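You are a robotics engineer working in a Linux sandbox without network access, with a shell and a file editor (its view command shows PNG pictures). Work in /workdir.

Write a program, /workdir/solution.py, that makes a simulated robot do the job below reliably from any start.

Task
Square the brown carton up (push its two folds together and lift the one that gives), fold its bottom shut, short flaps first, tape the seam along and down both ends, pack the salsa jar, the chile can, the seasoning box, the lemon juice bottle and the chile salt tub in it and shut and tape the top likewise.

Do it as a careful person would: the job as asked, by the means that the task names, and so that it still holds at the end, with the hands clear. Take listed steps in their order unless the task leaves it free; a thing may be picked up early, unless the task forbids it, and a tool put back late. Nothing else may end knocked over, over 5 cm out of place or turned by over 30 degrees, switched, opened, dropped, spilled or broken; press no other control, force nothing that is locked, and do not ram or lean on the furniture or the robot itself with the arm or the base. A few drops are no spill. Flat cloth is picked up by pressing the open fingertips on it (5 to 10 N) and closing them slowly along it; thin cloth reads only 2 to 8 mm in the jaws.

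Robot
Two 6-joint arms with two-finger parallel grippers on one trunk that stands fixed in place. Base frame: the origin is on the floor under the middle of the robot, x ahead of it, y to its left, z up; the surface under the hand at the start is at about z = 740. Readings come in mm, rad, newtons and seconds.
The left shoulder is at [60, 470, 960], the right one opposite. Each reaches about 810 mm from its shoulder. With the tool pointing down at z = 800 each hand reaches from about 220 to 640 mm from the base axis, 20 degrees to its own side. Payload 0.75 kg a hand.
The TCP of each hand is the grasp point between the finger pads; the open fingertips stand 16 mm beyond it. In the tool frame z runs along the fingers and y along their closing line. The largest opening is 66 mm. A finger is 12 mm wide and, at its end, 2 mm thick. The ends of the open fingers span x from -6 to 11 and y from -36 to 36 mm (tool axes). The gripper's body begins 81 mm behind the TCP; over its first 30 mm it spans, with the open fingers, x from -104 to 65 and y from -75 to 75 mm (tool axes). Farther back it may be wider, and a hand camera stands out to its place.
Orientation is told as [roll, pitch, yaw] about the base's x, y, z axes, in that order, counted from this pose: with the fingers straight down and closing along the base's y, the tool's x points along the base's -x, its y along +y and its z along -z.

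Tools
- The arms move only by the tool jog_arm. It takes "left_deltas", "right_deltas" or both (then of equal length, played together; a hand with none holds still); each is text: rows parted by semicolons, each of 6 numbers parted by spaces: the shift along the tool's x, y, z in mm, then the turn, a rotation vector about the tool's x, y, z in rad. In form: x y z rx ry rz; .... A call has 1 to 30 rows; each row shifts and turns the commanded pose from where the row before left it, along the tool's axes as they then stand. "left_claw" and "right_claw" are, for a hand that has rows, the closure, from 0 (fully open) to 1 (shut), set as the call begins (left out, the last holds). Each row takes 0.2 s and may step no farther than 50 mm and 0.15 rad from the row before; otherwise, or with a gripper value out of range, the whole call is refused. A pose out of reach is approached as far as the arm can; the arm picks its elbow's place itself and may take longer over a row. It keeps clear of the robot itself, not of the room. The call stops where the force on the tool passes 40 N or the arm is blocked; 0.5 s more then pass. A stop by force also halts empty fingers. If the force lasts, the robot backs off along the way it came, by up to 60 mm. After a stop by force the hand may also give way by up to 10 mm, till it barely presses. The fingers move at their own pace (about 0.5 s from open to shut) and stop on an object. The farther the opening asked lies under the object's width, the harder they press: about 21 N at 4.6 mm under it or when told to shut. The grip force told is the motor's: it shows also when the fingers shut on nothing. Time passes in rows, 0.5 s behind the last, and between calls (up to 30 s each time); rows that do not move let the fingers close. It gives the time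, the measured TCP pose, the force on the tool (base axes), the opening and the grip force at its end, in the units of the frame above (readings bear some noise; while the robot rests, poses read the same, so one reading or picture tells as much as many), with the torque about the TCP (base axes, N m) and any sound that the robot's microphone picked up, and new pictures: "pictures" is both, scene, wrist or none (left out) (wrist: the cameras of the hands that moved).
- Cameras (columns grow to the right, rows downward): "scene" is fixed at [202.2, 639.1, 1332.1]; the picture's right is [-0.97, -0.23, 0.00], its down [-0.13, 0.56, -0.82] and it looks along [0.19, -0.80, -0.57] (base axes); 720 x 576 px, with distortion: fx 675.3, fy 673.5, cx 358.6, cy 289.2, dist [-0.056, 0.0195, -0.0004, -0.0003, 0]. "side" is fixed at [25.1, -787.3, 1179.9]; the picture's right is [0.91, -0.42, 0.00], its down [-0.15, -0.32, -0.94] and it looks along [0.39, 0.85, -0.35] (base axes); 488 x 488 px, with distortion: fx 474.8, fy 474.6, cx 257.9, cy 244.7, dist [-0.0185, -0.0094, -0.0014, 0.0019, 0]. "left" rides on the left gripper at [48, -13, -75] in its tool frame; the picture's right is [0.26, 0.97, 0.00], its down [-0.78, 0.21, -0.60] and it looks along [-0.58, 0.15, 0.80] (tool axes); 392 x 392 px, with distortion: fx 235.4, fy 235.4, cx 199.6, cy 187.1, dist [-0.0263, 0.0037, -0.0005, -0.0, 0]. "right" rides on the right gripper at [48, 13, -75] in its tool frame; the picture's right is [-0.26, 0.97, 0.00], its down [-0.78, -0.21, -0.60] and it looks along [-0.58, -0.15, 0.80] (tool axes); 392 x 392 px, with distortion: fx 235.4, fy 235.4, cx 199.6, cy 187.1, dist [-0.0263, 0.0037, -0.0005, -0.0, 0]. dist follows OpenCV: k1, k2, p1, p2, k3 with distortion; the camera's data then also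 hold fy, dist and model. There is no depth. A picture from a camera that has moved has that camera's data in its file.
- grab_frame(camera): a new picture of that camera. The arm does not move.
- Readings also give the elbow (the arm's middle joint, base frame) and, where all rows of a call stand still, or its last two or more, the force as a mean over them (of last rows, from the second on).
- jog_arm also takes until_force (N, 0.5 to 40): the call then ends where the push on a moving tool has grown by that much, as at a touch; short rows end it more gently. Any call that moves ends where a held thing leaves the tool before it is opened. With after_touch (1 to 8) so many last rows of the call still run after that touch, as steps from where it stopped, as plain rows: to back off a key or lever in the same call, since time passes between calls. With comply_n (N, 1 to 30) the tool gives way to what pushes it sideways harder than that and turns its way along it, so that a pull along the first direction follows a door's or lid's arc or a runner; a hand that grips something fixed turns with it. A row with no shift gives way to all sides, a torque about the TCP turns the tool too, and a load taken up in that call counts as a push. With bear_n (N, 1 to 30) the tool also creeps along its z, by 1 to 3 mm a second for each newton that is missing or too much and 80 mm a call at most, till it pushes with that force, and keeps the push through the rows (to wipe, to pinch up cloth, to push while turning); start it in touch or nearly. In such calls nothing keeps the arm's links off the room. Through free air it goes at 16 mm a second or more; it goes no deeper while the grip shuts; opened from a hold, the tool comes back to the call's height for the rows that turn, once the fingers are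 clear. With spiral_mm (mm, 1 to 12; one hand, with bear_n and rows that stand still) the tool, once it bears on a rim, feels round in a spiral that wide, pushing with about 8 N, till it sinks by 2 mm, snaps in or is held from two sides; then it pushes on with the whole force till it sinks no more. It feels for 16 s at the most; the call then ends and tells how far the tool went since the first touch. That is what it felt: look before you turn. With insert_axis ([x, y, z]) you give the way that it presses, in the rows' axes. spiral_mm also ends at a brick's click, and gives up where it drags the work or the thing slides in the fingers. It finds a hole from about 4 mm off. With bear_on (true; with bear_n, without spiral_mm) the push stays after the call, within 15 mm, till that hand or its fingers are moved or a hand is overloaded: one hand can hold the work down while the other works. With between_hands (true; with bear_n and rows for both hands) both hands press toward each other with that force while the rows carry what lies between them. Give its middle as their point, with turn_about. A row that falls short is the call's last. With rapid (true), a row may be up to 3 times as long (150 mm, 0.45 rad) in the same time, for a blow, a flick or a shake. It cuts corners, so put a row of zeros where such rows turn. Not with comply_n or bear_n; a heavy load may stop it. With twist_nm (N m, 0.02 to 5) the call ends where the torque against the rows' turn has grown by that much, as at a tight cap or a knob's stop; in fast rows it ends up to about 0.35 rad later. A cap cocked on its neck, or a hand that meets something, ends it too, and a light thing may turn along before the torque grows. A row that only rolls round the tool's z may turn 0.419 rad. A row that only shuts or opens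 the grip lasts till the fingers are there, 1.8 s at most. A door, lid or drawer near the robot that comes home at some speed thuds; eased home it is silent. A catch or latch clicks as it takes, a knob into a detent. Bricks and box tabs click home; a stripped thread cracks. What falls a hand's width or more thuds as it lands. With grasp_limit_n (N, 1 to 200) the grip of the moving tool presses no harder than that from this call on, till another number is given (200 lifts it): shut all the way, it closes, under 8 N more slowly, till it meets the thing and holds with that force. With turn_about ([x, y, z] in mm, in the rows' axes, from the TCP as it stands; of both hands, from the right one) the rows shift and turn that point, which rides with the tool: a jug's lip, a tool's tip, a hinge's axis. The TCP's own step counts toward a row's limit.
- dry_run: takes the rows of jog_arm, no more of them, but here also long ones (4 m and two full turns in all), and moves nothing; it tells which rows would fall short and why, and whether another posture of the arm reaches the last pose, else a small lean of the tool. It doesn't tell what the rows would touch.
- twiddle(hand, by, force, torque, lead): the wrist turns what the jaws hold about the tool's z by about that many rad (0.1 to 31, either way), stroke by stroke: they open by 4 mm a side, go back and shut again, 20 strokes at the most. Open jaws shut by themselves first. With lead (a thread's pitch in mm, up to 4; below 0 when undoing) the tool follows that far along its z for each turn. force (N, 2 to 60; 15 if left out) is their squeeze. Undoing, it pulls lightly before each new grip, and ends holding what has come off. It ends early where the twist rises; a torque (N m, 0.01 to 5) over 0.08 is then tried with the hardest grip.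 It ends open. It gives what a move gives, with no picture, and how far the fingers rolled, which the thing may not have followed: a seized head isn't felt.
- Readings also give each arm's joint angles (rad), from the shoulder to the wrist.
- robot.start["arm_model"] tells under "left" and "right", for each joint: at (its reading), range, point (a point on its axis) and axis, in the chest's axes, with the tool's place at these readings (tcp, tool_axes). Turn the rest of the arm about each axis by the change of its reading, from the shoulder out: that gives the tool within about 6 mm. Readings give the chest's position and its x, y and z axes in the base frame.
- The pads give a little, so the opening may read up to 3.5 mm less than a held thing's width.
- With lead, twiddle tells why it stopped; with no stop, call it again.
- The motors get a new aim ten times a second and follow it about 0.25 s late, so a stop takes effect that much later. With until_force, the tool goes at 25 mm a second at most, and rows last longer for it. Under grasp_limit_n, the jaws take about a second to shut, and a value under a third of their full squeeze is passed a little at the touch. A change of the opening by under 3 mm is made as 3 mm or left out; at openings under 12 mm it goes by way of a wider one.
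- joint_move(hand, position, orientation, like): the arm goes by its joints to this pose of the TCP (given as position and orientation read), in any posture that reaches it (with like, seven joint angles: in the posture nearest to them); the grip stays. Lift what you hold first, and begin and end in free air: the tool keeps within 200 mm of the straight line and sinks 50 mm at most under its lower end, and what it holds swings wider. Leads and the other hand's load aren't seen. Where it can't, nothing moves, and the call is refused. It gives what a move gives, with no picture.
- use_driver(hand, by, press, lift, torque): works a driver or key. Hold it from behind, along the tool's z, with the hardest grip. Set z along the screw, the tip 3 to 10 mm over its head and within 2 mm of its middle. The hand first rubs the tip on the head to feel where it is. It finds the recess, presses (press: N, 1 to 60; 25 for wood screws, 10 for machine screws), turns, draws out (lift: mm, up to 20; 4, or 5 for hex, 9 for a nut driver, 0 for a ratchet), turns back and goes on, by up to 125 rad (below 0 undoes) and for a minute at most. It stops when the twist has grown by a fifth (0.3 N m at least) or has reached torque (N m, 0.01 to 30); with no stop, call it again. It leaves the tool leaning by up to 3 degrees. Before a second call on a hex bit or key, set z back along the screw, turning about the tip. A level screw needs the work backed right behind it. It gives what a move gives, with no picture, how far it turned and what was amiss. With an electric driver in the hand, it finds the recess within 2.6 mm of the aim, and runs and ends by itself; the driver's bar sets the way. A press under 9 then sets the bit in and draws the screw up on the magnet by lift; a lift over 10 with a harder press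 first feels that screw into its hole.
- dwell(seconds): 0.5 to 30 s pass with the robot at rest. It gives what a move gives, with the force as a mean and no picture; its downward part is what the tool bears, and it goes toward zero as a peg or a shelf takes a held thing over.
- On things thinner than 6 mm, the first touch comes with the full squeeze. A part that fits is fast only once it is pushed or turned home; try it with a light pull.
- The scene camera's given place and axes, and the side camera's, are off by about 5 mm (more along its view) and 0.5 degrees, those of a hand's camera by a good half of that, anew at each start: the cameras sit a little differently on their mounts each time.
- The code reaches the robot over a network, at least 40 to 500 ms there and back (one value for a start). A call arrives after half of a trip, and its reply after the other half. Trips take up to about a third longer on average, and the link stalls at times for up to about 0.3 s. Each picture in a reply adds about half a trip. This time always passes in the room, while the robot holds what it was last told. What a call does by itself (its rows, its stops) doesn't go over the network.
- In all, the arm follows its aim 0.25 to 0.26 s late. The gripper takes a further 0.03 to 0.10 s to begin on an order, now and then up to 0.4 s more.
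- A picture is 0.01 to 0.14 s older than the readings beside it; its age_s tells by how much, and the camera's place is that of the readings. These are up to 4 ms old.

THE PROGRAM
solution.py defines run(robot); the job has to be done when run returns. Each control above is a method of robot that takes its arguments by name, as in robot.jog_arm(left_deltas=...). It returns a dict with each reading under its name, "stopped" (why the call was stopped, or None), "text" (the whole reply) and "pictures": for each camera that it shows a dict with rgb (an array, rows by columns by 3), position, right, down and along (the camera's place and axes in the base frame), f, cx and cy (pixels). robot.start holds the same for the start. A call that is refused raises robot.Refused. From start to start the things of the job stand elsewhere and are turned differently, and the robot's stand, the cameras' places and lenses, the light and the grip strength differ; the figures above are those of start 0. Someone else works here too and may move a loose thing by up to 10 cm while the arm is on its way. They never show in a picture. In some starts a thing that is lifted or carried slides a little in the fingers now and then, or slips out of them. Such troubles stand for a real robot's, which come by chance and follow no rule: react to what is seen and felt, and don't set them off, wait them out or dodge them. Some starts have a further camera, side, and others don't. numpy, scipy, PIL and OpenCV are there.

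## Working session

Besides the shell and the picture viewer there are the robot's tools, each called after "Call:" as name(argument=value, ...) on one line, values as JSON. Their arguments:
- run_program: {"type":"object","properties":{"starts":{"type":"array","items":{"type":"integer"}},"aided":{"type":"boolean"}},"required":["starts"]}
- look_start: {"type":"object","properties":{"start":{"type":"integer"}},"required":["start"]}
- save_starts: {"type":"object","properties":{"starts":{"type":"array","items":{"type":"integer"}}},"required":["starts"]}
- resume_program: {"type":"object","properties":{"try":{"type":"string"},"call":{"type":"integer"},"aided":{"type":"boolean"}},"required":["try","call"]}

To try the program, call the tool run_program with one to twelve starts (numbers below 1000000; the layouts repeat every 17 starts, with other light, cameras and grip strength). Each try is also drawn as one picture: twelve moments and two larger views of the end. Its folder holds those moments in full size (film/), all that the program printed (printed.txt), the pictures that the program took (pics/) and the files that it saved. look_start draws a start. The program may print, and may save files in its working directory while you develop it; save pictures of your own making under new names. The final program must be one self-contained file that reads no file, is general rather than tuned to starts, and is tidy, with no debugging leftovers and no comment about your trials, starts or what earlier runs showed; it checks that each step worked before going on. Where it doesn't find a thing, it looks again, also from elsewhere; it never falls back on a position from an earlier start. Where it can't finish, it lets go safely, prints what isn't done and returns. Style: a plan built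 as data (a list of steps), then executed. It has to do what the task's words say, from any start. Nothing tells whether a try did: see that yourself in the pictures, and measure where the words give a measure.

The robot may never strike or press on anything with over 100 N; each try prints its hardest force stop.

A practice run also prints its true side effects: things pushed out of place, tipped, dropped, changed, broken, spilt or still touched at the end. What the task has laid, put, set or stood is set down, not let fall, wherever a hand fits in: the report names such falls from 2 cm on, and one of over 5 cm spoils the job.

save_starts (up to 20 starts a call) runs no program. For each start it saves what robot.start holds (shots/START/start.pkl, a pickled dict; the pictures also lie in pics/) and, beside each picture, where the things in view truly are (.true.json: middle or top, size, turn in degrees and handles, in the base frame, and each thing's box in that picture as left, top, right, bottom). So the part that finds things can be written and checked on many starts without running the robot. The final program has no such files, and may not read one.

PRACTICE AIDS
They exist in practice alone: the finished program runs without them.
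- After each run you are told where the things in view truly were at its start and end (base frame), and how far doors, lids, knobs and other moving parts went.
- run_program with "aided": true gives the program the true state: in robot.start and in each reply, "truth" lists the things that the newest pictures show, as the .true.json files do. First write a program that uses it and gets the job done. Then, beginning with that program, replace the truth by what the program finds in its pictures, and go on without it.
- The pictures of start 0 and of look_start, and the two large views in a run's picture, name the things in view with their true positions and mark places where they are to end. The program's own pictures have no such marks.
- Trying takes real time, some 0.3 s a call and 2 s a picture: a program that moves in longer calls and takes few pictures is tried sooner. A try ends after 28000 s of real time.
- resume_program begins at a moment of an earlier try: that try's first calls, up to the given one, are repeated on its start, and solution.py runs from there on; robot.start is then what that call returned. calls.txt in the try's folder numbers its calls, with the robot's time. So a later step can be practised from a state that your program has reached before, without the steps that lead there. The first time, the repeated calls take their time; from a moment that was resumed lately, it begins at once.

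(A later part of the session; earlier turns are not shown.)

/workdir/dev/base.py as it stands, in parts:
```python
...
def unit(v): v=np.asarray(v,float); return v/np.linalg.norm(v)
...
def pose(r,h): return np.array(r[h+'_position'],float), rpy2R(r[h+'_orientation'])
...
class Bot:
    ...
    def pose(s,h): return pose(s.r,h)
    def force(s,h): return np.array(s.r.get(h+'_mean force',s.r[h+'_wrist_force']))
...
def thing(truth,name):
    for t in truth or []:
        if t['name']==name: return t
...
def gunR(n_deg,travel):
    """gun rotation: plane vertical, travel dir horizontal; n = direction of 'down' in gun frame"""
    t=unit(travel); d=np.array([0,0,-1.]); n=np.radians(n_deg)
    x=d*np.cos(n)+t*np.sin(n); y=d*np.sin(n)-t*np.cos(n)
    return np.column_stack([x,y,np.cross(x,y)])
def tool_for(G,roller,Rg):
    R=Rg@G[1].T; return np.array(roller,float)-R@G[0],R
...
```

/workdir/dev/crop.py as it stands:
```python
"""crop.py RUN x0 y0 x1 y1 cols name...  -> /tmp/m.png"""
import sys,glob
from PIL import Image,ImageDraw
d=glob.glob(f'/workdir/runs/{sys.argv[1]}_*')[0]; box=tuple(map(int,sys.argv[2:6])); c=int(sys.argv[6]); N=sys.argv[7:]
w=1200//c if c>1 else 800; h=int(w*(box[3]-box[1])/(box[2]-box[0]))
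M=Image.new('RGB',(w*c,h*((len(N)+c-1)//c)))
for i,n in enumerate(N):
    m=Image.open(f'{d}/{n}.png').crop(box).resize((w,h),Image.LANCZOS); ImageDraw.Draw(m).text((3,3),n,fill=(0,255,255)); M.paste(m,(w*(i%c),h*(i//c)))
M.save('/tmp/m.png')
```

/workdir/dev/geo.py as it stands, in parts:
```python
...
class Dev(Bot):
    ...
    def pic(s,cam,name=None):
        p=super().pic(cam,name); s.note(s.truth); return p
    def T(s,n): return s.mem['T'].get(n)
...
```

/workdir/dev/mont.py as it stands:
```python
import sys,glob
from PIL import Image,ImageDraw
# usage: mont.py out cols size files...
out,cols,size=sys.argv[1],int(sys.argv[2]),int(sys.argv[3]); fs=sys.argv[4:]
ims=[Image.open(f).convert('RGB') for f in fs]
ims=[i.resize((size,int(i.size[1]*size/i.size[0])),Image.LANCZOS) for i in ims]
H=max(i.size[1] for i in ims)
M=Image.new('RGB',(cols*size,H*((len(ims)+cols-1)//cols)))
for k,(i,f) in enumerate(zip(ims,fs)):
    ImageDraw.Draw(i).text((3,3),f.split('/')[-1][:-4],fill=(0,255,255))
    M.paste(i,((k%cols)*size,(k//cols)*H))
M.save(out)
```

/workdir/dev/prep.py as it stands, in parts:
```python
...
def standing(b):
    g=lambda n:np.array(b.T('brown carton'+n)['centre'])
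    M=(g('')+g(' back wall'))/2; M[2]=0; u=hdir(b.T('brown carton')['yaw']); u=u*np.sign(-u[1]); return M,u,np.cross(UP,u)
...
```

Call:
resume_program(try="060_start7", call=295, aided=true)

```text
start 7: the program ran to its end; ended at 635 s after 32 calls; force stops 0; side effects: kit carton back bottom is still touched; kit carton front bottom is still touched; kit gun is still touched; kit salsa is still touched; kit chiles is still touched; kit mix is still touched; picture: runs/062_start7/film.png
truly, at the start (base frame, mm): brown carton middle [315.0, 75.0, 742.0], turned -90.0 degrees; salsa jar middle [417.0, 287.0, 778.0], turned 28.0 degrees; brown carton inside top [268.0, 75.0, 813.0], turned -90.0 degrees; chile can middle [499.0, 32.0, 770.0], turned 83.0 degrees; seasoning box middle [526.0, 219.0, 779.0], turned 67.0 degrees; lemon juice bottle middle [474.0, -83.0, 782.0], turned -48.0 degrees; chile salt tub middle [490.0, -160.0, 781.0], turned -90.0 degrees; brown carton back wall middle [315.0, -65.0, 751.0], turned to 178.0 degrees (shut 90.0, open 0.0); brown carton back top flap middle [404.0, -65.0, 751.0], turned to 0.0 degrees (shut 90.0, open 0.0); brown carton back bottom flap middle [226.0, -65.0, 751.0], turned to 0.0 degrees (shut 90.0, open 0.0); red tape gun middle [356.0, -283.0, 769.0], turned 5.0 degrees; brown carton front top flap middle [404.0, 75.0, 742.0], turned to 0.0 degrees (shut 90.0, open 0.0); brown carton left wall middle [315.0, 110.0, 748.0], turned to 2.0 degrees (shut 90.0, open 0.0); brown carton left top flap middle [400.0, 110.0, 748.0], turned to 0.0 degrees (shut 90.0, open 0.0); brown carton front bottom flap middle [226.0, 75.0, 742.0], turned to 0.0 degrees (shut 90.0, open 0.0); brown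 carton left bottom flap middle [230.0, 110.0, 748.0], turned to 0.0 degrees (shut 90.0, open 0.0)
truly, at the end (base frame, mm): brown carton middle [246.0, -15.0, 864.0], turned -84.0 degrees; salsa jar middle [60.0, 243.0, 871.0], turned -35.0 degrees; brown carton inside top [317.0, -8.0, 911.0], turned -84.0 degrees; chile can middle [-41.0, 253.0, 863.0], turned 44.0 degrees; seasoning box middle [22.0, 145.0, 872.0], turned 85.0 degrees; lemon juice bottle middle [75.0, -116.0, 875.0], turned -1.0 degrees; chile salt tub middle [67.0, -231.0, 874.0], turned -34.0 degrees; brown carton left bottom flap middle [309.0, 60.0, 911.0], turned to 93.1 degrees (shut 90.0, open 0.0); brown carton left wall middle [307.0, 95.0, 864.0], turned to 87.3 degrees (shut 90.0, open 0.0); brown carton front bottom flap middle [281.0, -12.0, 919.0], turned to 87.5 degrees (shut 90.0, open 0.0); brown carton back bottom flap middle [354.0, -11.0, 917.0], turned to 90.5 degrees (shut 90.0, open 0.0); brown carton back wall middle [389.0, -7.0, 864.0], turned to 92.7 degrees (shut 90.0, open 0.0); red tape gun middle [370.0, -296.0, 950.0], turned -121.0 degrees; brown carton right bottom flap middle [326.0, -82.0, 909.0], turned to 96.7 degrees (shut 90.0, open 0.0); brown carton left top flap middle [307.0, 95.0, 779.0], turned to 0.0 degrees (shut 90.0, open 0.0); brown carton back top flap middle [388.0, -7.0, 775.0], turned to 2.4 degrees (shut 90.0, open 0.0)
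truly, parts that move: brown carton back wall turns from 90 (shut) to 0 (open) degrees: 178 at the start, 92.7 to 178 on the way, 92.7 at the end; brown carton back top flap turns from 90 (shut) to 0 (open) degrees: 0 at the start, 0 to 2.4 on the way, 2.4 at the end; brown carton back bottom flap turns from 90 (shut) to 0 (open) degrees: 0 at the start, 0 to 90.5 on the way, 90.5 at the end; brown carton front top flap turns from 90 (shut) to 0 (open) degrees: 0 at the start, -0.3 to 0 on the way, -0.3 at the end; brown carton left wall turns from 90 (shut) to 0 (open) degrees: 2 at the start, 2 to 87.3 on the way, 87.3 at the end; brown carton left top flap turns from 90 (shut) to 0 (open) degrees: 0 at the start, 0 to 0 on the way, 0 at the end; brown carton front bottom flap turns from 90 (shut) to 0 (open) degrees: 0 at the start, 0 to 87.5 on the way, 87.5 at the end; brown carton left bottom flap turns from 90 (shut) to 0 (open) degrees: 0 at the start, 0 to 93.2 on the way, 93.1 at the end
  hop right [ 0.67 -0.31  2.03  0.    1.42  0.58] [0.46]
grip [356.0, -285.0, 769.0] tilt 0 roller in tool [-239.  -33.   -1.] gun x in tool [-1.    0.04  0.01] y [0.04 1.   0.  ] [ 262. -305.  767.] [ 1.  -0.1  2. ] 21.8 32.6
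a15 [353.0, -295.0, 800.0] tilt 15 roller in tool [-235.  -42.   54.] gun x in tool [-0.97  0.    0.23] y [-0.    1.   -0.02] [ 257. -312.  822.] [  0.2   0.5 -11.9] 21.8 31.9
a30 [365.0, -298.0, 832.0] tilt 30 roller in tool [-218.  -50.  108.] gun x in tool [-0.88 -0.03  0.47] y [0.01 1.   0.07] [ 274. -310.  880.] [  0.    1.8 -10.3] 21.8 31.6
a45 [384.0, -298.0, 859.0] tilt 45 roller in tool [-185.  -56.  159.] gun x in tool [-0.73 -0.05  0.68] y [0.03 0.99 0.11] [ 307. -306.  930.] [ 0.7  0.7 -9.2] 21.8 32.0
a60 [405.0, -295.0, 879.0] tilt 63 roller in tool [-119.  -60.  216.] gun x in tool [-0.46 -0.07  0.88] y [0.01 1.   0.08] [ 354. -300.  974.] [-7.4 -2.7 -2.2] 21.8 32.1
a75 [451.0, -290.0, 899.0] tilt 66 roller in tool [-113.  -59.  219.] gun x in tool [-0.43 -0.07  0.9 ] y [0.08 0.99 0.12] [ 406. -295.  998.] [-9.4 -4.  -7.3] 21.7 31.4
up [414.0, -294.0, 959.0] tilt 68 roller in tool [-101.  -62.  224.] gun x in tool [-0.41 -0.08  0.91] y [-0.1   0.99  0.04] [ 370. -296. 1058.] [ 2.9  1.7 -9.6] 21.7 32.1
l14 [370.0, -297.0, 948.0] tilt 94 roller in tool [ 11. -60. 249.] gun x in tool [ 0.05 -0.07  1.  ] y [-0.17  0.98  0.08] [ 369. -295. 1060.] [ 5.3  2.7 -6.7] 21.8 13.1
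l9 [370.0, -297.0, 949.0] tilt 94 roller in tool [  4. -61. 249.] gun x in tool [ 0.04 -0.07  1.  ] y [-0.04  1.    0.08] [ 369. -295. 1061.] [ 5.6  2.4 -6.6] 21.8 10.2
t [370.0, -296.0, 950.0] tilt 94 roller in tool [ 10. -59. 249.] gun x in tool [ 0.05 -0.06  1.  ] y [-0.15  0.99  0.07] [ 369. -295. 1062.] [ 5.2  2.9 -5.3] 21.7 31.5
```

```bash
cd /workdir; cp solution.py dev/exp_gunpick.py; tail -2 runs/062*/calls.txt; python3 dev/mont.py /tmp/m.png 3 500 runs/062*/t.png runs/062*/hand.png runs/062*/side.png
```

```text
326 634.4 s grab_frame
327 635.0 s grab_frame
```

View /tmp/m.png

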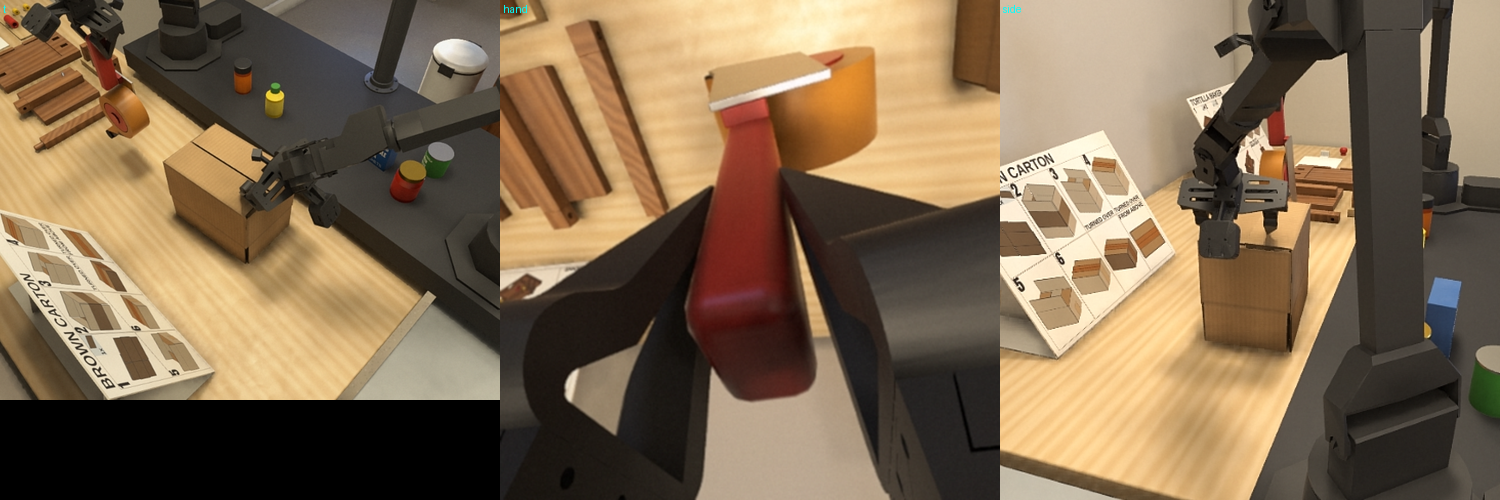

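```bash
cd /workdir; cat >> dev/prep.py <<'E'
def gun_true(b,h='right'):
    g=thing(b.truth,'red tape gun') or b.T('red tape gun'); c=np.array(g['centre']); d=np.array(g['handles'][0])-c
    z=-b.pose(h)[1][:,0]; e=unit(-d); z=unit(z-e*(z@e)); f=np.cross(z,e); a=np.arctan2(16.9,93.8)
    x=e*np.cos(a)-f*np.sin(a); Rg=np.column_stack([x,np.cross(z,x),z]); return c+Rg@ROLLER,Rg
class Taper:
    def __init__(s,b,h='right'):
        s.b=b; s.h=h; b.pic('scene'); s.M,s.u,s.v=standing(b); s.meas()
    def meas(s):
        r,Rg=gun_true(s.b); p,R=s.b.pose(s.h); s.G=(R.T@(r-p),R.T@Rg)
    def at(s,u,z,n,v=0): return tool_for(s.G,s.M+u*s.u+v*s.v+z*UP,gunR(n,s.u))
    def st(s,n,save=True,side=False):
        b=s.b; b.pic('scene',n if save else None); r,Rg=gun_true(b); M,u,v=standing(b); d=r-M; t=b.truth; c=thing(t,'brown carton')
        fl=''.join(f" {''.join(w[0] for w in x['name'].split()[2:4]).upper()}={x['now']:.0f}" for x in t if 'flap' in x['name'] and abs(x['now'])>5 and ('front' in x['name'] or 'back' in x['name']))
        f=lambda a:','.join(str(int(round(x))) for x in a)
        print(n,'roller',f([d@u,d@v,d[2]]),'n',int(np.degrees(np.arctan2(-Rg[2,1],-Rg[2,0]))),'M',f(M[:2]),c and (c['yaw'],c['tilt']),fl,'d',f(b.cmd[s.h][0]-b.pose(s.h)[0]),'F',f(b.force(s.h)),'g',b.r[s.h+'_finger_gap'],[x['name'] for x in t if 'tape' in x['name'] and 'gun' not in x['name']],b.r['time_s'])
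        if side: b.pic('side',n+'_s')
    def fix(s,u,z,n,k=2):
        for i in range(k):
            s.b.pic('scene'); r,Rg=gun_true(s.b); s.b.by(s.h,s.M+u*s.u+z*UP-r)
        s.off=s.b.cmd[s.h][0]-s.at(u,z,n)[0]
    def go(s,u,z,n,v=0,**k):
        p,R=s.at(u,z,n,v); r=s.b.to(s.h,p+s.off,R,**k)
        if 'sound' in r['text'] or 'heard' in r['text']: print('   ',[l for l in r['text'].split('\n') if 'sound' in l or 'heard' in l])
E
cat > solution.py <<'E'
import sys; sys.path.insert(0,'/workdir/dev')
from prep import *
def run(robot):
    b=Dev(robot); h='right'; T=Taper(b); n=-30
    b.by(h,(0,0,120)); b.to(h,*T.at(60,985,n),step=25,turn=0.06); b.to(h,*T.at(10,955,n),step=10); T.fix(10,955,n); T.st('a',side=True)
    for z in(935,922,910): T.go(10,z,n,step=4); T.st(f'z{z}',z<915)
    for u in(35,60,90): T.go(u,910,n,step=5); T.st(f'u{u}',side=u>50)
    print(b.r['text'])
E
python3 dev/fake.py 062 633 2>&1| grep -E "hop|IK|COLL|Err"
```

```text
  IK right 215 [1.19 0.72 0.05 0.18 1.75 1.21]
  IK right 534 [1.37 0.8  0.05 0.07 1.56 1.33]
  IK right 530 [1.39 0.68 0.35 0.07 1.36 1.34]
  IK right 515 [1.39 0.69 0.35 0.07 1.35 1.34]
  IK right 506 [1.39 0.85 0.05 0.07 1.49 1.35]
  IK right 498 [1.39 0.84 0.05 0.07 1.5  1.35]
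  IK right 479 [1.38 0.83 0.05 0.08 1.51 1.35]
  IK right 460 [1.37 0.81 0.05 0.08 1.54 1.34]
```

Call:
resume_program(try="062_start7", call=327, aided=true)

```text
start 7: the program ran to its end; ended at 664 s after 24 calls; force stops 0; side effects: kit carton back bottom is still touched; kit gun is still touched; kit salsa is still touched; kit chiles is still touched; kit mix is still touched; kit juice is still touched; picture: runs/063_start7/film.png
truly, at the start (base frame, mm): brown carton middle [315.0, 75.0, 742.0], turned -90.0 degrees; salsa jar middle [417.0, 287.0, 778.0], turned 28.0 degrees; brown carton inside top [268.0, 75.0, 813.0], turned -90.0 degrees; chile can middle [499.0, 32.0, 770.0], turned 83.0 degrees; seasoning box middle [526.0, 219.0, 779.0], turned 67.0 degrees; lemon juice bottle middle [474.0, -83.0, 782.0], turned -48.0 degrees; chile salt tub middle [490.0, -160.0, 781.0], turned -90.0 degrees; brown carton back wall middle [315.0, -65.0, 751.0], turned to 178.0 degrees (shut 90.0, open 0.0); brown carton back top flap middle [404.0, -65.0, 751.0], turned to 0.0 degrees (shut 90.0, open 0.0); brown carton back bottom flap middle [226.0, -65.0, 751.0], turned to 0.0 degrees (shut 90.0, open 0.0); red tape gun middle [356.0, -283.0, 769.0], turned 5.0 degrees; brown carton front top flap middle [404.0, 75.0, 742.0], turned to 0.0 degrees (shut 90.0, open 0.0); brown carton left wall middle [315.0, 110.0, 748.0], turned to 2.0 degrees (shut 90.0, open 0.0); brown carton left top flap middle [400.0, 110.0, 748.0], turned to 0.0 degrees (shut 90.0, open 0.0); brown carton front bottom flap middle [226.0, 75.0, 742.0], turned to 0.0 degrees (shut 90.0, open 0.0); brown carton left bottom flap middle [230.0, 110.0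, 748.0], turned to 0.0 degrees (shut 90.0, open 0.0)
truly, at the end (base frame, mm): brown carton middle [246.0, -15.0, 864.0], turned -84.0 degrees; salsa jar middle [60.0, 243.0, 871.0], turned -35.0 degrees; brown carton inside top [318.0, -8.0, 911.0], turned -84.0 degrees; chile can middle [-41.0, 253.0, 863.0], turned 44.0 degrees; seasoning box middle [22.0, 145.0, 872.0], turned 85.0 degrees; lemon juice bottle middle [75.0, -116.0, 875.0], turned -1.0 degrees; chile salt tub middle [67.0, -231.0, 874.0], turned -34.0 degrees; brown carton left bottom flap middle [309.0, 59.0, 911.0], turned to 93.1 degrees (shut 90.0, open 0.0); brown carton left wall middle [307.0, 95.0, 864.0], turned to 87.3 degrees (shut 90.0, open 0.0); brown carton front bottom flap middle [282.0, -12.0, 917.0], turned to 90.4 degrees (shut 90.0, open 0.0); brown carton back bottom flap middle [354.0, -11.0, 917.0], turned to 90.5 degrees (shut 90.0, open 0.0); brown carton back wall middle [390.0, -7.0, 864.0], turned to 92.7 degrees (shut 90.0, open 0.0); red tape gun middle [323.0, -105.0, 1074.0], turned 92.0 degrees; brown carton right bottom flap middle [327.0, -82.0, 909.0], turned to 96.7 degrees (shut 90.0, open 0.0); brown carton left top flap middle [307.0, 95.0, 779.0], turned to 0.0 degrees (shut 90.0, open 0.0); brown carton back top flap middle [388.0, -7.0, 775.0], turned to 2.5 degrees (shut 90.0, open 0.0)
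truly, parts that move: brown carton back wall turns from 90 (shut) to 0 (open) degrees: 178 at the start, 92.7 to 178 on the way, 92.7 at the end; brown carton back top flap turns from 90 (shut) to 0 (open) degrees: 0 at the start, 0 to 2.5 on the way, 2.5 at the end; brown carton back bottom flap turns from 90 (shut) to 0 (open) degrees: 0 at the start, 0 to 90.5 on the way, 90.5 at the end; brown carton front top flap turns from 90 (shut) to 0 (open) degrees: 0 at the start, -0.3 to 0 on the way, -0.3 at the end; brown carton left wall turns from 90 (shut) to 0 (open) degrees: 2 at the start, 2 to 87.3 on the way, 87.3 at the end; brown carton left top flap turns from 90 (shut) to 0 (open) degrees: 0 at the start, 0 to 0 on the way, 0 at the end; brown carton front bottom flap turns from 90 (shut) to 0 (open) degrees: 0 at the start, 0 to 90.4 on the way, 90.4 at the end; brown carton left bottom flap turns from 90 (shut) to 0 (open) degrees: 0 at the start, 0 to 93.2 on the way, 93.1 at the end
no saved state
a roller 8,-1,952 n -28 M 318,-11 (-84.0, 90)  FB=88 BB=90 d 5,2,-4 F -8,-8,-14 g 21.7 [] 645.8
    ['heard: rip']
z935 roller 6,2,931 n -28 M 318,-11 (-84.0, 90)  FB=90 BB=90 d 1,-2,-3 F 10,10,8 g 21.7 [] 649.0
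z922 roller -2,2,931 n -30 M 318,-11 (-84.0, 90)  FB=90 BB=90 d 2,-1,-13 F 7,7,12 g 21.7 [] 651.3
    ['heard: rip']
z910 roller -15,5,931 n -33 M 318,-11 (-84.0, 90)  FB=90 BB=90 d 3,-1,-17 F 5,5,13 g 22.0 [] 653.3
u35 roller -4,3,930 n -36 M 318,-11 (-84.0, 90)  FB=90 BB=90 d 5,-5,-12 F 6,9,8 g 22.5 [] 656.3
    ['heard: rip']
u60 roller 21,3,930 n -36 M 318,-11 (-84.0, 90)  FB=90 BB=90 d 3,-5,-12 F 8,8,7 g 22.5 [] 659.1
    ['heard: rip']
u90 roller 51,3,930 n -36 M 318,-11 (-84.0, 90)  FB=90 BB=90 d 2,-4,-11 F 7,8,7 g 22.5 [] 662.6
time_s: 662.6
left_position: [312.9, 62.3, 929.6]
left_orientation: [-0.036, 0.644, 1.63]
left_wrist_force: [-1.3, 3.1, 13.7]
left_ft_torque: [-0.03, -0.32, 0.03]
left_finger_gap: 65.7
left_gripper_force: 0.1
left_joint angles: [0.88, 0.195, 0.0, 1.915, 0.653, 0.565, 2.046]
left_elbow: [134.0, 380.0, 1242.8]
right_position: [314.2, -174.9, 1160.0]
right_orientation: [0.614, -0.063, 0.07]
right_wrist_force: [7.0, 7.9, 6.6]
right_ft_torque: [0.62, -0.23, -0.18]
right_finger_gap: 22.5
right_gripper_force: 32.2
right_joint angles: [0.618, -0.147, 0.0, 1.524, 0.494, 1.389, 0.531]
right_elbow: [71.9, -461.0, 1265.0]
right joints allow a turn about the tool's z of: [2.443, -3.491]
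chest position: [-0.1, 0.2, 959.8]
chest axes: [[1.0, 0.0, 0.0002], [0.0, 1.0, -0.0001], [-0.0002, 0.0001, 1.0]]
heard: rip
```

```bash
cd /workdir; python3 dev/crop.py 063 200 110 480 330 3 a z910 u35 u60 u90; cat runs/063*/calls.txt | tail -22 | tr '\n' ';'
```

```text
330 640.4 s jog_arm;331 642.5 s jog_arm;332 642.8 s grab_frame;333 644.1 s jog_arm;334 644.5 s grab_frame;335 645.8 s jog_arm;336 646.1 s grab_frame;337 646.9 s grab_frame;338 649.0 s jog_arm;339 649.4 s grab_frame;340 651.3 s jog_arm;341 651.6 s grab_frame;342 653.3 s jog_arm;343 653.7 s grab_frame;344 656.3 s jog_arm;345 656.7 s grab_frame;346 659.1 s jog_arm;347 659.5 s grab_frame;348 660.2 s grab_frame;349 662.6 s jog_arm;350 663.0 s grab_frame;351 663.8 s grab_frame;
```

View /tmp/m.png

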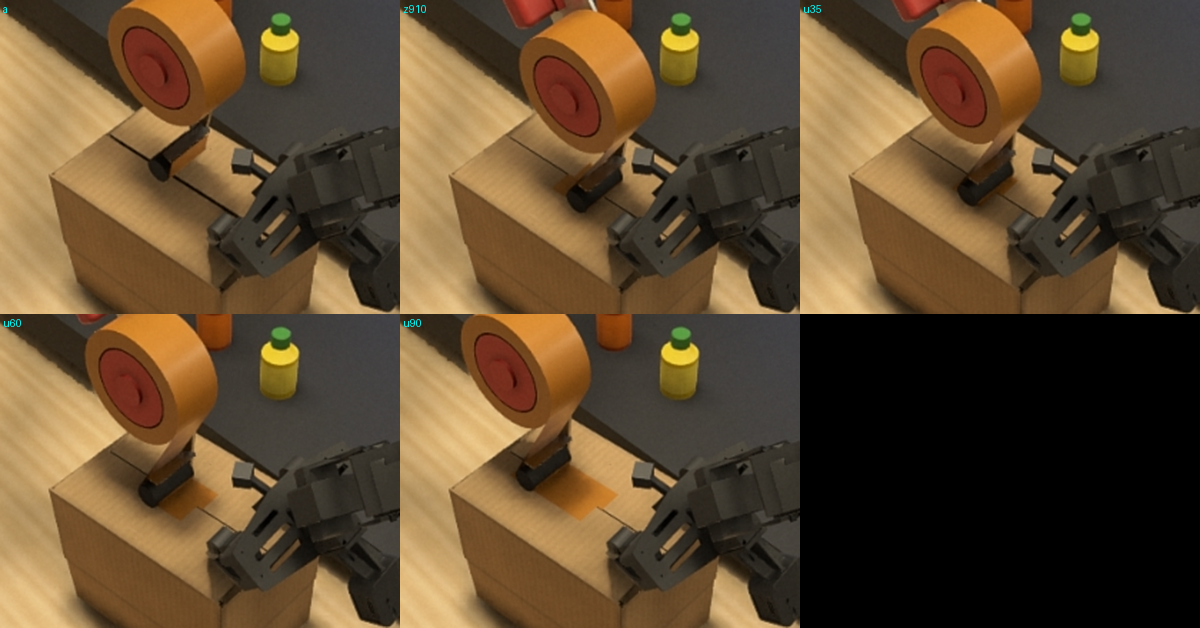

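```bash
cd /workdir; cat > solution.py <<'E'
import sys; sys.path.insert(0,'/workdir/dev')
from prep import *
def run(robot):
    b=Dev(robot); h='right'; T=Taper(b); n=-36
    r,Rg=gun_true(b); T.off=np.array([3,-4,-2.])
    for u,z in((80,919),(104,919),(116,914),(119,903),(114,890)): T.go(u,z,n,step=4); T.st(f'u{u}')
    for z in(875,860): T.go(108,z,n,step=4); T.st(f'z{z}')
    b.pic('right','hand')
    for n in(-28,-20,-12): T.go(108,860,n,step=6,turn=0.04); T.st(f'n{n}')
    for u in(135,160): T.go(u,860,n,step=6); T.st(f'o{u}')
E
```

```text
(no output)
```

Call:
resume_program(try="063_start7", call=351, aided=true)

```text
start 7: the program crashed; ended at 698 s after 25 calls; force stops 0; side effects: kit carton back bottom is still touched; kit carton front bottom is still touched; kit salsa is still touched; kit chiles is still touched; kit mix is still touched; kit juice is still touched; picture: runs/064_start7/film.png
truly, at the start (base frame, mm): brown carton middle [315.0, 75.0, 742.0], turned -90.0 degrees; salsa jar middle [417.0, 287.0, 778.0], turned 28.0 degrees; brown carton inside top [268.0, 75.0, 813.0], turned -90.0 degrees; chile can middle [499.0, 32.0, 770.0], turned 83.0 degrees; seasoning box middle [526.0, 219.0, 779.0], turned 67.0 degrees; lemon juice bottle middle [474.0, -83.0, 782.0], turned -48.0 degrees; chile salt tub middle [490.0, -160.0, 781.0], turned -90.0 degrees; brown carton back wall middle [315.0, -65.0, 751.0], turned to 178.0 degrees (shut 90.0, open 0.0); brown carton back top flap middle [404.0, -65.0, 751.0], turned to 0.0 degrees (shut 90.0, open 0.0); brown carton back bottom flap middle [226.0, -65.0, 751.0], turned to 0.0 degrees (shut 90.0, open 0.0); red tape gun middle [356.0, -283.0, 769.0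], turned 5.0 degrees; brown carton front top flap middle [404.0, 75.0, 742.0], turned to 0.0 degrees (shut 90.0, open 0.0); brown carton left wall middle [315.0, 110.0, 748.0], turned to 2.0 degrees (shut 90.0, open 0.0); brown carton left top flap middle [400.0, 110.0, 748.0], turned to 0.0 degrees (shut 90.0, open 0.0); brown carton front bottom flap middle [226.0, 75.0, 742.0], turned to 0.0 degrees (shut 90.0, open 0.0); brown carton left bottom flap middle [230.0, 110.0, 748.0], turned to 0.0 degrees (shut 90.0, open 0.0)
truly, at the end (base frame, mm): brown carton middle [271.0, -14.0, 864.0], turned -83.0 degrees; salsa jar middle [60.0, 243.0, 871.0], turned -35.0 degrees; brown carton inside top [343.0, -5.0, 909.0], turned -83.0 degrees; chile can middle [-41.0, 253.0, 863.0], turned 44.0 degrees; seasoning box middle [22.0, 145.0, 872.0], turned 85.0 degrees; lemon juice bottle middle [75.0, -116.0, 875.0], turned -1.0 degrees; chile salt tub middle [67.0, -231.0, 874.0], turned -34.0 degrees; brown carton left bottom flap middle [333.0, 62.0, 910.0], turned to 93.1 degrees (shut 90.0, open 0.0); brown carton left wall middle [329.0, 98.0, 862.0], turned to 87.2 degrees (shut 90.0, open 0.0); brown carton front bottom flap middle [307.0, -9.0, 916.0], turned to 90.4 degrees (shut 90.0, open 0.0); brown carton back bottom flap middle [380.0, -7.0, 914.0], turned to 90.5 degrees (shut 90.0, open 0.0); brown carton back wall middle [414.0, -2.0, 860.0], turned to 92.8 degrees (shut 90.0, open 0.0); brown carton right bottom flap middle [354.0, -79.0, 907.0], turned to 96.7 degrees (shut 90.0, open 0.0); brown carton left top flap middle [326.0, 97.0, 777.0], turned to 0.6 degrees (shut 90.0, open 0.0); brown carton front top flap middle [268.0, -15.0, 775.0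], turned to -0.8 degrees (shut 90.0, open 0.0); brown carton back top flap middle [400.0, -4.0, 774.0], turned to 18.6 degrees (shut 90.0, open 0.0)
truly, parts that move: brown carton back wall turns from 90 (shut) to 0 (open) degrees: 178 at the start, 92.7 to 178 on the way, 92.8 at the end; brown carton back top flap turns from 90 (shut) to 0 (open) degrees: 0 at the start, 0 to 18.7 on the way, 18.6 at the end; brown carton back bottom flap turns from 90 (shut) to 0 (open) degrees: 0 at the start, 0 to 90.6 on the way, 90.5 at the end; brown carton front top flap turns from 90 (shut) to 0 (open) degrees: 0 at the start, -1.4 to 0 on the way, -0.8 at the end; brown carton left wall turns from 90 (shut) to 0 (open) degrees: 2 at the start, 2 to 87.3 on the way, 87.2 at the end; brown carton left top flap turns from 90 (shut) to 0 (open) degrees: 0 at the start, 0 to 0.6 on the way, 0.6 at the end; brown carton front bottom flap turns from 90 (shut) to 0 (open) degrees: 0 at the start, 0 to 90.5 on the way, 90.4 at the end; brown carton left bottom flap turns from 90 (shut) to 0 (open) degrees: 0 at the start, 0 to 93.1 on the way, 93.1 at the end
,0,931 n -38 M 318,-11 (-84.0, 90)  FB=90 BB=90 d 4,1,-7 F -4,-1,1 g 22.8 [] 667.4
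    ['heard: rip']
u104 roller 93,0,930 n -38 M 318,-11 (-84.0, 90)  FB=90 BB=90 d 2,-3,-6 F 6,5,9 g 23.0 [] 670.3
u116 roller 100,0,931 n -39 M 318,-11 (-84.0, 90)  FB=90 BB=90 d 3,-4,-9 F 5,4,12 g 23.0 [] 672.7
u119 roller 101,1,930 n -40 M 318,-11 (-84.0, 90)  FB=90 BB=90 d 5,-1,-16 F 4,-1,19 g 23.2 [] 674.9
u114 roller 83,4,931 n -45 M 318,-11 (-84.0, 90)  FB=90 BB=90 d 1,1,-19 F 2,-3,20 g 26.5 [] 677.4
    ['heard: rip']
z875 roller 59,14,930 n -49 M 319,-11 (-84.0, 90)  FB=90 BB=91 d 3,-1,-14 F 3,0,13 g 28.6 [] 680.5
z860 roller 48,18,928 n -53 M 319,-11 (-84.0, 90)  FB=90 BB=91 d 2,-1,-14 F 2,-1,13 g 30.8 [] 683.0
n-28 roller 42,38,918 n -45 M 320,-11 (-84.0, 90)  FB=90 BB=90 d 6,0,-7 F -8,-5,1 g 30.0 [] 686.4
n-20 roller 40,39,917 n -37 M 330,-10 (-84.0, 90)  FB=90 BB=90 BT=11 d 6,2,-14 F -10,-11,6 g 29.5 [] 689.2
n-12 roller 38,40,914 n -29 M 342,-8 (-83.0, 92)  FB=90 BB=90 d 9,3,-16 F -13,-13,9 g 27.9 [] 692.1
o135 roller 41,40,912 n -32 M 342,-8 (-83.0, 92)  FB=90 BB=90 d 15,-10,-7 F 1,7,12 g 27.6 [] 694.7
  STOP stopped in row 5 (right hand): the held thing left the tool; the commanded pose is now the measured one
Traceback (most recent call last):
  File "solution.py", line 10, in run
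    for u in(135,160): T.go(u,860,n,step=6); T.st(f'o{u}')
                       ~~~~^^^^^^^^^^^^^^^^
  File "/workdir/dev/prep.py", line 96, in go
    p,R=s.at(u,z,n,v); r=s.b.to(s.h,p+s.off,R,**k)
                         ~~~~~~^^^^^^^^^^^^^^^^^^^
  File "/workdir/dev/base.py", line 115, in to
    return s.go({h:(p,R)},{h:claw} if claw is not None else {},**kw)
           ~~~~^^^^^^^^^^^^^^^^^^^^^^^^^^^^^^^^^^^^^^^^^^^^^^^^^^^^^
  File "/workdir/dev/base.py", line 113, in go
    return s.jog({h:s.line(s.cmd[h],tg[h],n=n) for h in tg},claw,**kw)
           ~~~~~^^^^^^^^^^^^^^^^^^^^^^^^^^^^^^^^^^^^^^^^^^^^^^^^^^^^^^
  File "/workdir/dev/geo.py", line 69, in jog
    return super().jog(paths,claw,**kw)
           ~~~~~~~~~~~^^^^^^^^^^^^^^^^^
  File "/workdir/dev/base.py", line 101, in jog
    if 'until_force' not in kw and not s.mem.get('lax'): raise SystemError('stop')
                                                         ^^^^^^^^^^^^^^^^^^^^^^^^^
SystemError: stop
```

```bash
cd /workdir; python3 dev/crop.py 064 170 70 470 330 4 u104 u119 z875 z860 n-28 n-20 n-12 o135; cat runs/064*/calls.txt | tail -26 | head -8 | tr '\n' ';'
```

```text
351 663.8 s grab_frame;352 664.2 s grab_frame;353 667.4 s jog_arm;354 667.7 s grab_frame;355 670.3 s jog_arm;356 670.6 s grab_frame;357 672.7 s jog_arm;358 673.1 s grab_frame;
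```

View /tmp/m.png

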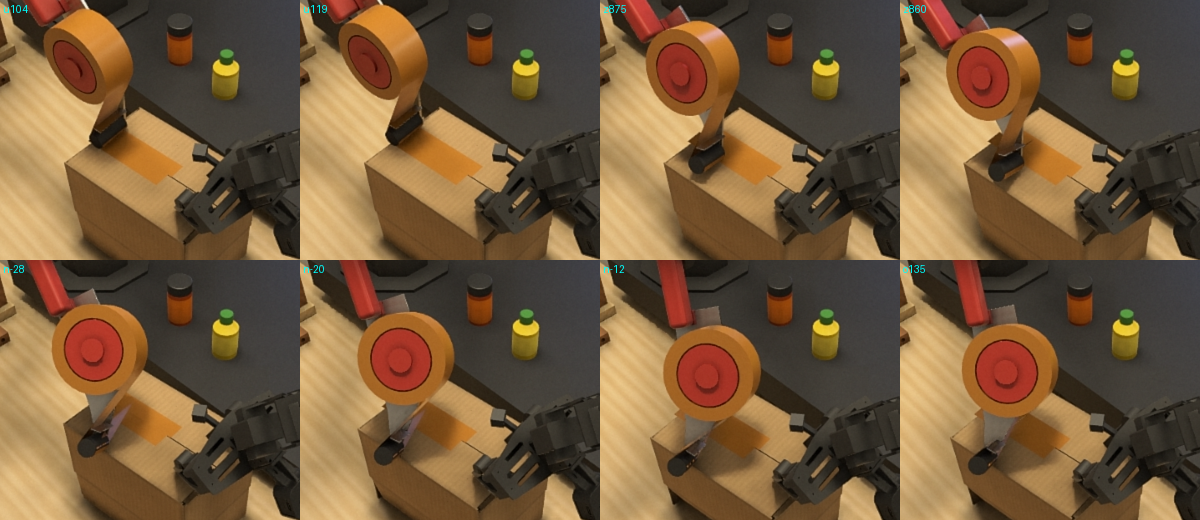

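```bash
cd /workdir; cat > solution.py <<'E'
import sys; sys.path.insert(0,'/workdir/dev')
from prep import *
def run(robot):
    b=Dev(robot); h='right'; T=Taper(b); u=T.u
    def by(du,dz,name,turn=0):
        p,R=b.cmd[h]; r=p+R@T.G[0]; W=rv(T.v*rad(turn)); r=b.to(h,r+du*u+dz*UP+W@(p-r),W@R,step=4,turn=0.04)
        print([l for l in r['text'].split('\n') if 'heard' in l],end=' '); T.st(name)
    by(14,3,'a'); by(12,0,'b'); by(8,-6,'c'); by(2,-12,'d'); by(-2,-14,'e'); by(-4,-14,'f'); by(0,-14,'g')
    by(0,0,'t1',-8); by(0,0,'t2',-8); by(0,0,'t3',-8)
    by(15,0,'o1'); by(20,0,'o2'); by(25,10,'o3')
E
```

```text
(no output)
```

Call:
resume_program(try="064_start7", call=356, aided=true)

```text
start 7: the program ran to its end; ended at 706 s after 27 calls; force stops 0; side effects: kit carton back bottom is still touched; kit gun is still touched; kit salsa is still touched; kit chiles is still touched; kit mix is still touched; kit juice is still touched; picture: runs/065_start7/film.png
truly, at the start (base frame, mm): brown carton middle [315.0, 75.0, 742.0], turned -90.0 degrees; salsa jar middle [417.0, 287.0, 778.0], turned 28.0 degrees; brown carton inside top [268.0, 75.0, 813.0], turned -90.0 degrees; chile can middle [499.0, 32.0, 770.0], turned 83.0 degrees; seasoning box middle [526.0, 219.0, 779.0], turned 67.0 degrees; lemon juice bottle middle [474.0, -83.0, 782.0], turned -48.0 degrees; chile salt tub middle [490.0, -160.0, 781.0], turned -90.0 degrees; brown carton back wall middle [315.0, -65.0, 751.0], turned to 178.0 degrees (shut 90.0, open 0.0); brown carton back top flap middle [404.0, -65.0, 751.0], turned to 0.0 degrees (shut 90.0, open 0.0); brown carton back bottom flap middle [226.0, -65.0, 751.0], turned to 0.0 degrees (shut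 90.0, open 0.0); red tape gun middle [356.0, -283.0, 769.0], turned 5.0 degrees; brown carton front top flap middle [404.0, 75.0, 742.0], turned to 0.0 degrees (shut 90.0, open 0.0); brown carton left wall middle [315.0, 110.0, 748.0], turned to 2.0 degrees (shut 90.0, open 0.0); brown carton left top flap middle [400.0, 110.0, 748.0], turned to 0.0 degrees (shut 90.0, open 0.0); brown carton front bottom flap middle [226.0, 75.0, 742.0], turned to 0.0 degrees (shut 90.0, open 0.0); brown carton left bottom flap middle [230.0, 110.0, 748.0], turned to 0.0 degrees (shut 90.0, open 0.0)
truly, at the end (base frame, mm): brown carton middle [247.0, -15.0, 864.0], turned -84.0 degrees; salsa jar middle [60.0, 243.0, 871.0], turned -35.0 degrees; brown carton inside top [318.0, -8.0, 911.0], turned -84.0 degrees; chile can middle [-41.0, 253.0, 863.0], turned 44.0 degrees; seasoning box middle [22.0, 145.0, 872.0], turned 85.0 degrees; lemon juice bottle middle [75.0, -116.0, 875.0], turned -1.0 degrees; chile salt tub middle [67.0, -231.0, 874.0], turned -34.0 degrees; brown carton left bottom flap middle [310.0, 59.0, 911.0], turned to 93.1 degrees (shut 90.0, open 0.0); brown carton left wall middle [308.0, 95.0, 864.0], turned to 87.2 degrees (shut 90.0, open 0.0); brown carton front bottom flap middle [282.0, -12.0, 917.0], turned to 90.4 degrees (shut 90.0, open 0.0); brown carton back bottom flap middle [355.0, -11.0, 917.0], turned to 90.5 degrees (shut 90.0, open 0.0); brown carton back wall middle [390.0, -7.0, 864.0], turned to 92.8 degrees (shut 90.0, open 0.0); red tape gun middle [344.0, -204.0, 1008.0], turned 122.0 degrees; brown carton right bottom flap middle [327.0, -82.0, 909.0], turned to 96.7 degrees (shut 90.0, open 0.0); brown carton left top flap middle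 [308.0, 95.0, 779.0], turned to 0.0 degrees (shut 90.0, open 0.0); brown carton back top flap middle [388.0, -7.0, 775.0], turned to 2.7 degrees (shut 90.0, open 0.0)
truly, parts that move: brown carton back wall turns from 90 (shut) to 0 (open) degrees: 178 at the start, 92.7 to 178 on the way, 92.8 at the end; brown carton back top flap turns from 90 (shut) to 0 (open) degrees: 0 at the start, 0 to 2.7 on the way, 2.7 at the end; brown carton back bottom flap turns from 90 (shut) to 0 (open) degrees: 0 at the start, 0 to 90.5 on the way, 90.5 at the end; brown carton front top flap turns from 90 (shut) to 0 (open) degrees: 0 at the start, 0 to 0 on the way, 0 at the end; brown carton left wall turns from 90 (shut) to 0 (open) degrees: 2 at the start, 2 to 87.3 on the way, 87.2 at the end; brown carton left top flap turns from 90 (shut) to 0 (open) degrees: 0 at the start, 0 to 0 on the way, 0 at the end; brown carton front bottom flap turns from 90 (shut) to 0 (open) degrees: 0 at the start, 0 to 90.4 on the way, 90.4 at the end; brown carton left bottom flap turns from 90 (shut) to 0 (open) degrees: 0 at the start, 0 to 93.1 on the way, 93.1 at the end
[] a roller 174,-3,897 n -23 M 318,-11 (-84.0, 90)  FB=90 BB=90 d -1,4,3 F 3,1,1 g 22.8 [] 673.0
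[] b roller 186,-6,894 n -23 M 318,-11 (-84.0, 90)  FB=90 BB=90 d -2,5,6 F 7,4,1 g 22.5 [] 675.2
[] c roller 194,-8,885 n -23 M 318,-11 (-84.0, 90)  FB=90 BB=90 d -3,5,9 F 11,4,2 g 22.5 [] 677.6
['heard: snap'] d roller 195,-10,874 n -23 M 318,-11 (-84.0, 90)  FB=90 BB=90 d -3,4,8 F 11,4,1 g 22.5 [] 680.0
[] e roller 195,-9,860 n -23 M 318,-11 (-84.0, 90)  FB=90 BB=90 d -3,6,9 F 12,3,2 g 22.5 [] 682.4
[] f roller 190,-9,848 n -23 M 318,-11 (-84.0, 90)  FB=90 BB=90 d -3,7,7 F 10,1,0 g 22.5 [] 684.8
[] g roller 187,-10,834 n -24 M 318,-11 (-84.0, 90)  FB=90 BB=90 d -2,7,8 F 9,3,1 g 22.5 [] 687.2
[] t1 roller 194,-6,841 n -15 M 318,-11 (-84.0, 90)  FB=90 BB=90 d 1,7,8 F -8,-4,-10 g 22.5 [] 690.6
[] t2 roller 198,2,850 n -7 M 318,-11 (-84.0, 90)  FB=90 BB=90 d 0,6,7 F -8,-7,-11 g 22.5 [] 694.1
[] t3 roller 190,2,857 n -1 M 318,-11 (-84.0, 90)  FB=90 BB=90 d 0,6,7 F -8,-9,-11 g 22.1 [] 697.5
[] o1 roller 196,2,850 n -2 M 318,-11 (-84.0, 90)  FB=90 BB=90 d -2,2,13 F 11,11,4 g 21.7 [] 699.9
[] o2 roller 214,-1,851 n -3 M 318,-11 (-84.0, 90)  FB=90 BB=90 d -2,2,13 F 11,11,2 g 21.7 [] 702.6
[] o3 roller 236,1,864 n -3 M 318,-11 (-84.0, 90)  FB=90 BB=90 d -4,0,10 F 10,9,1 g 21.7 [] 705.6
```

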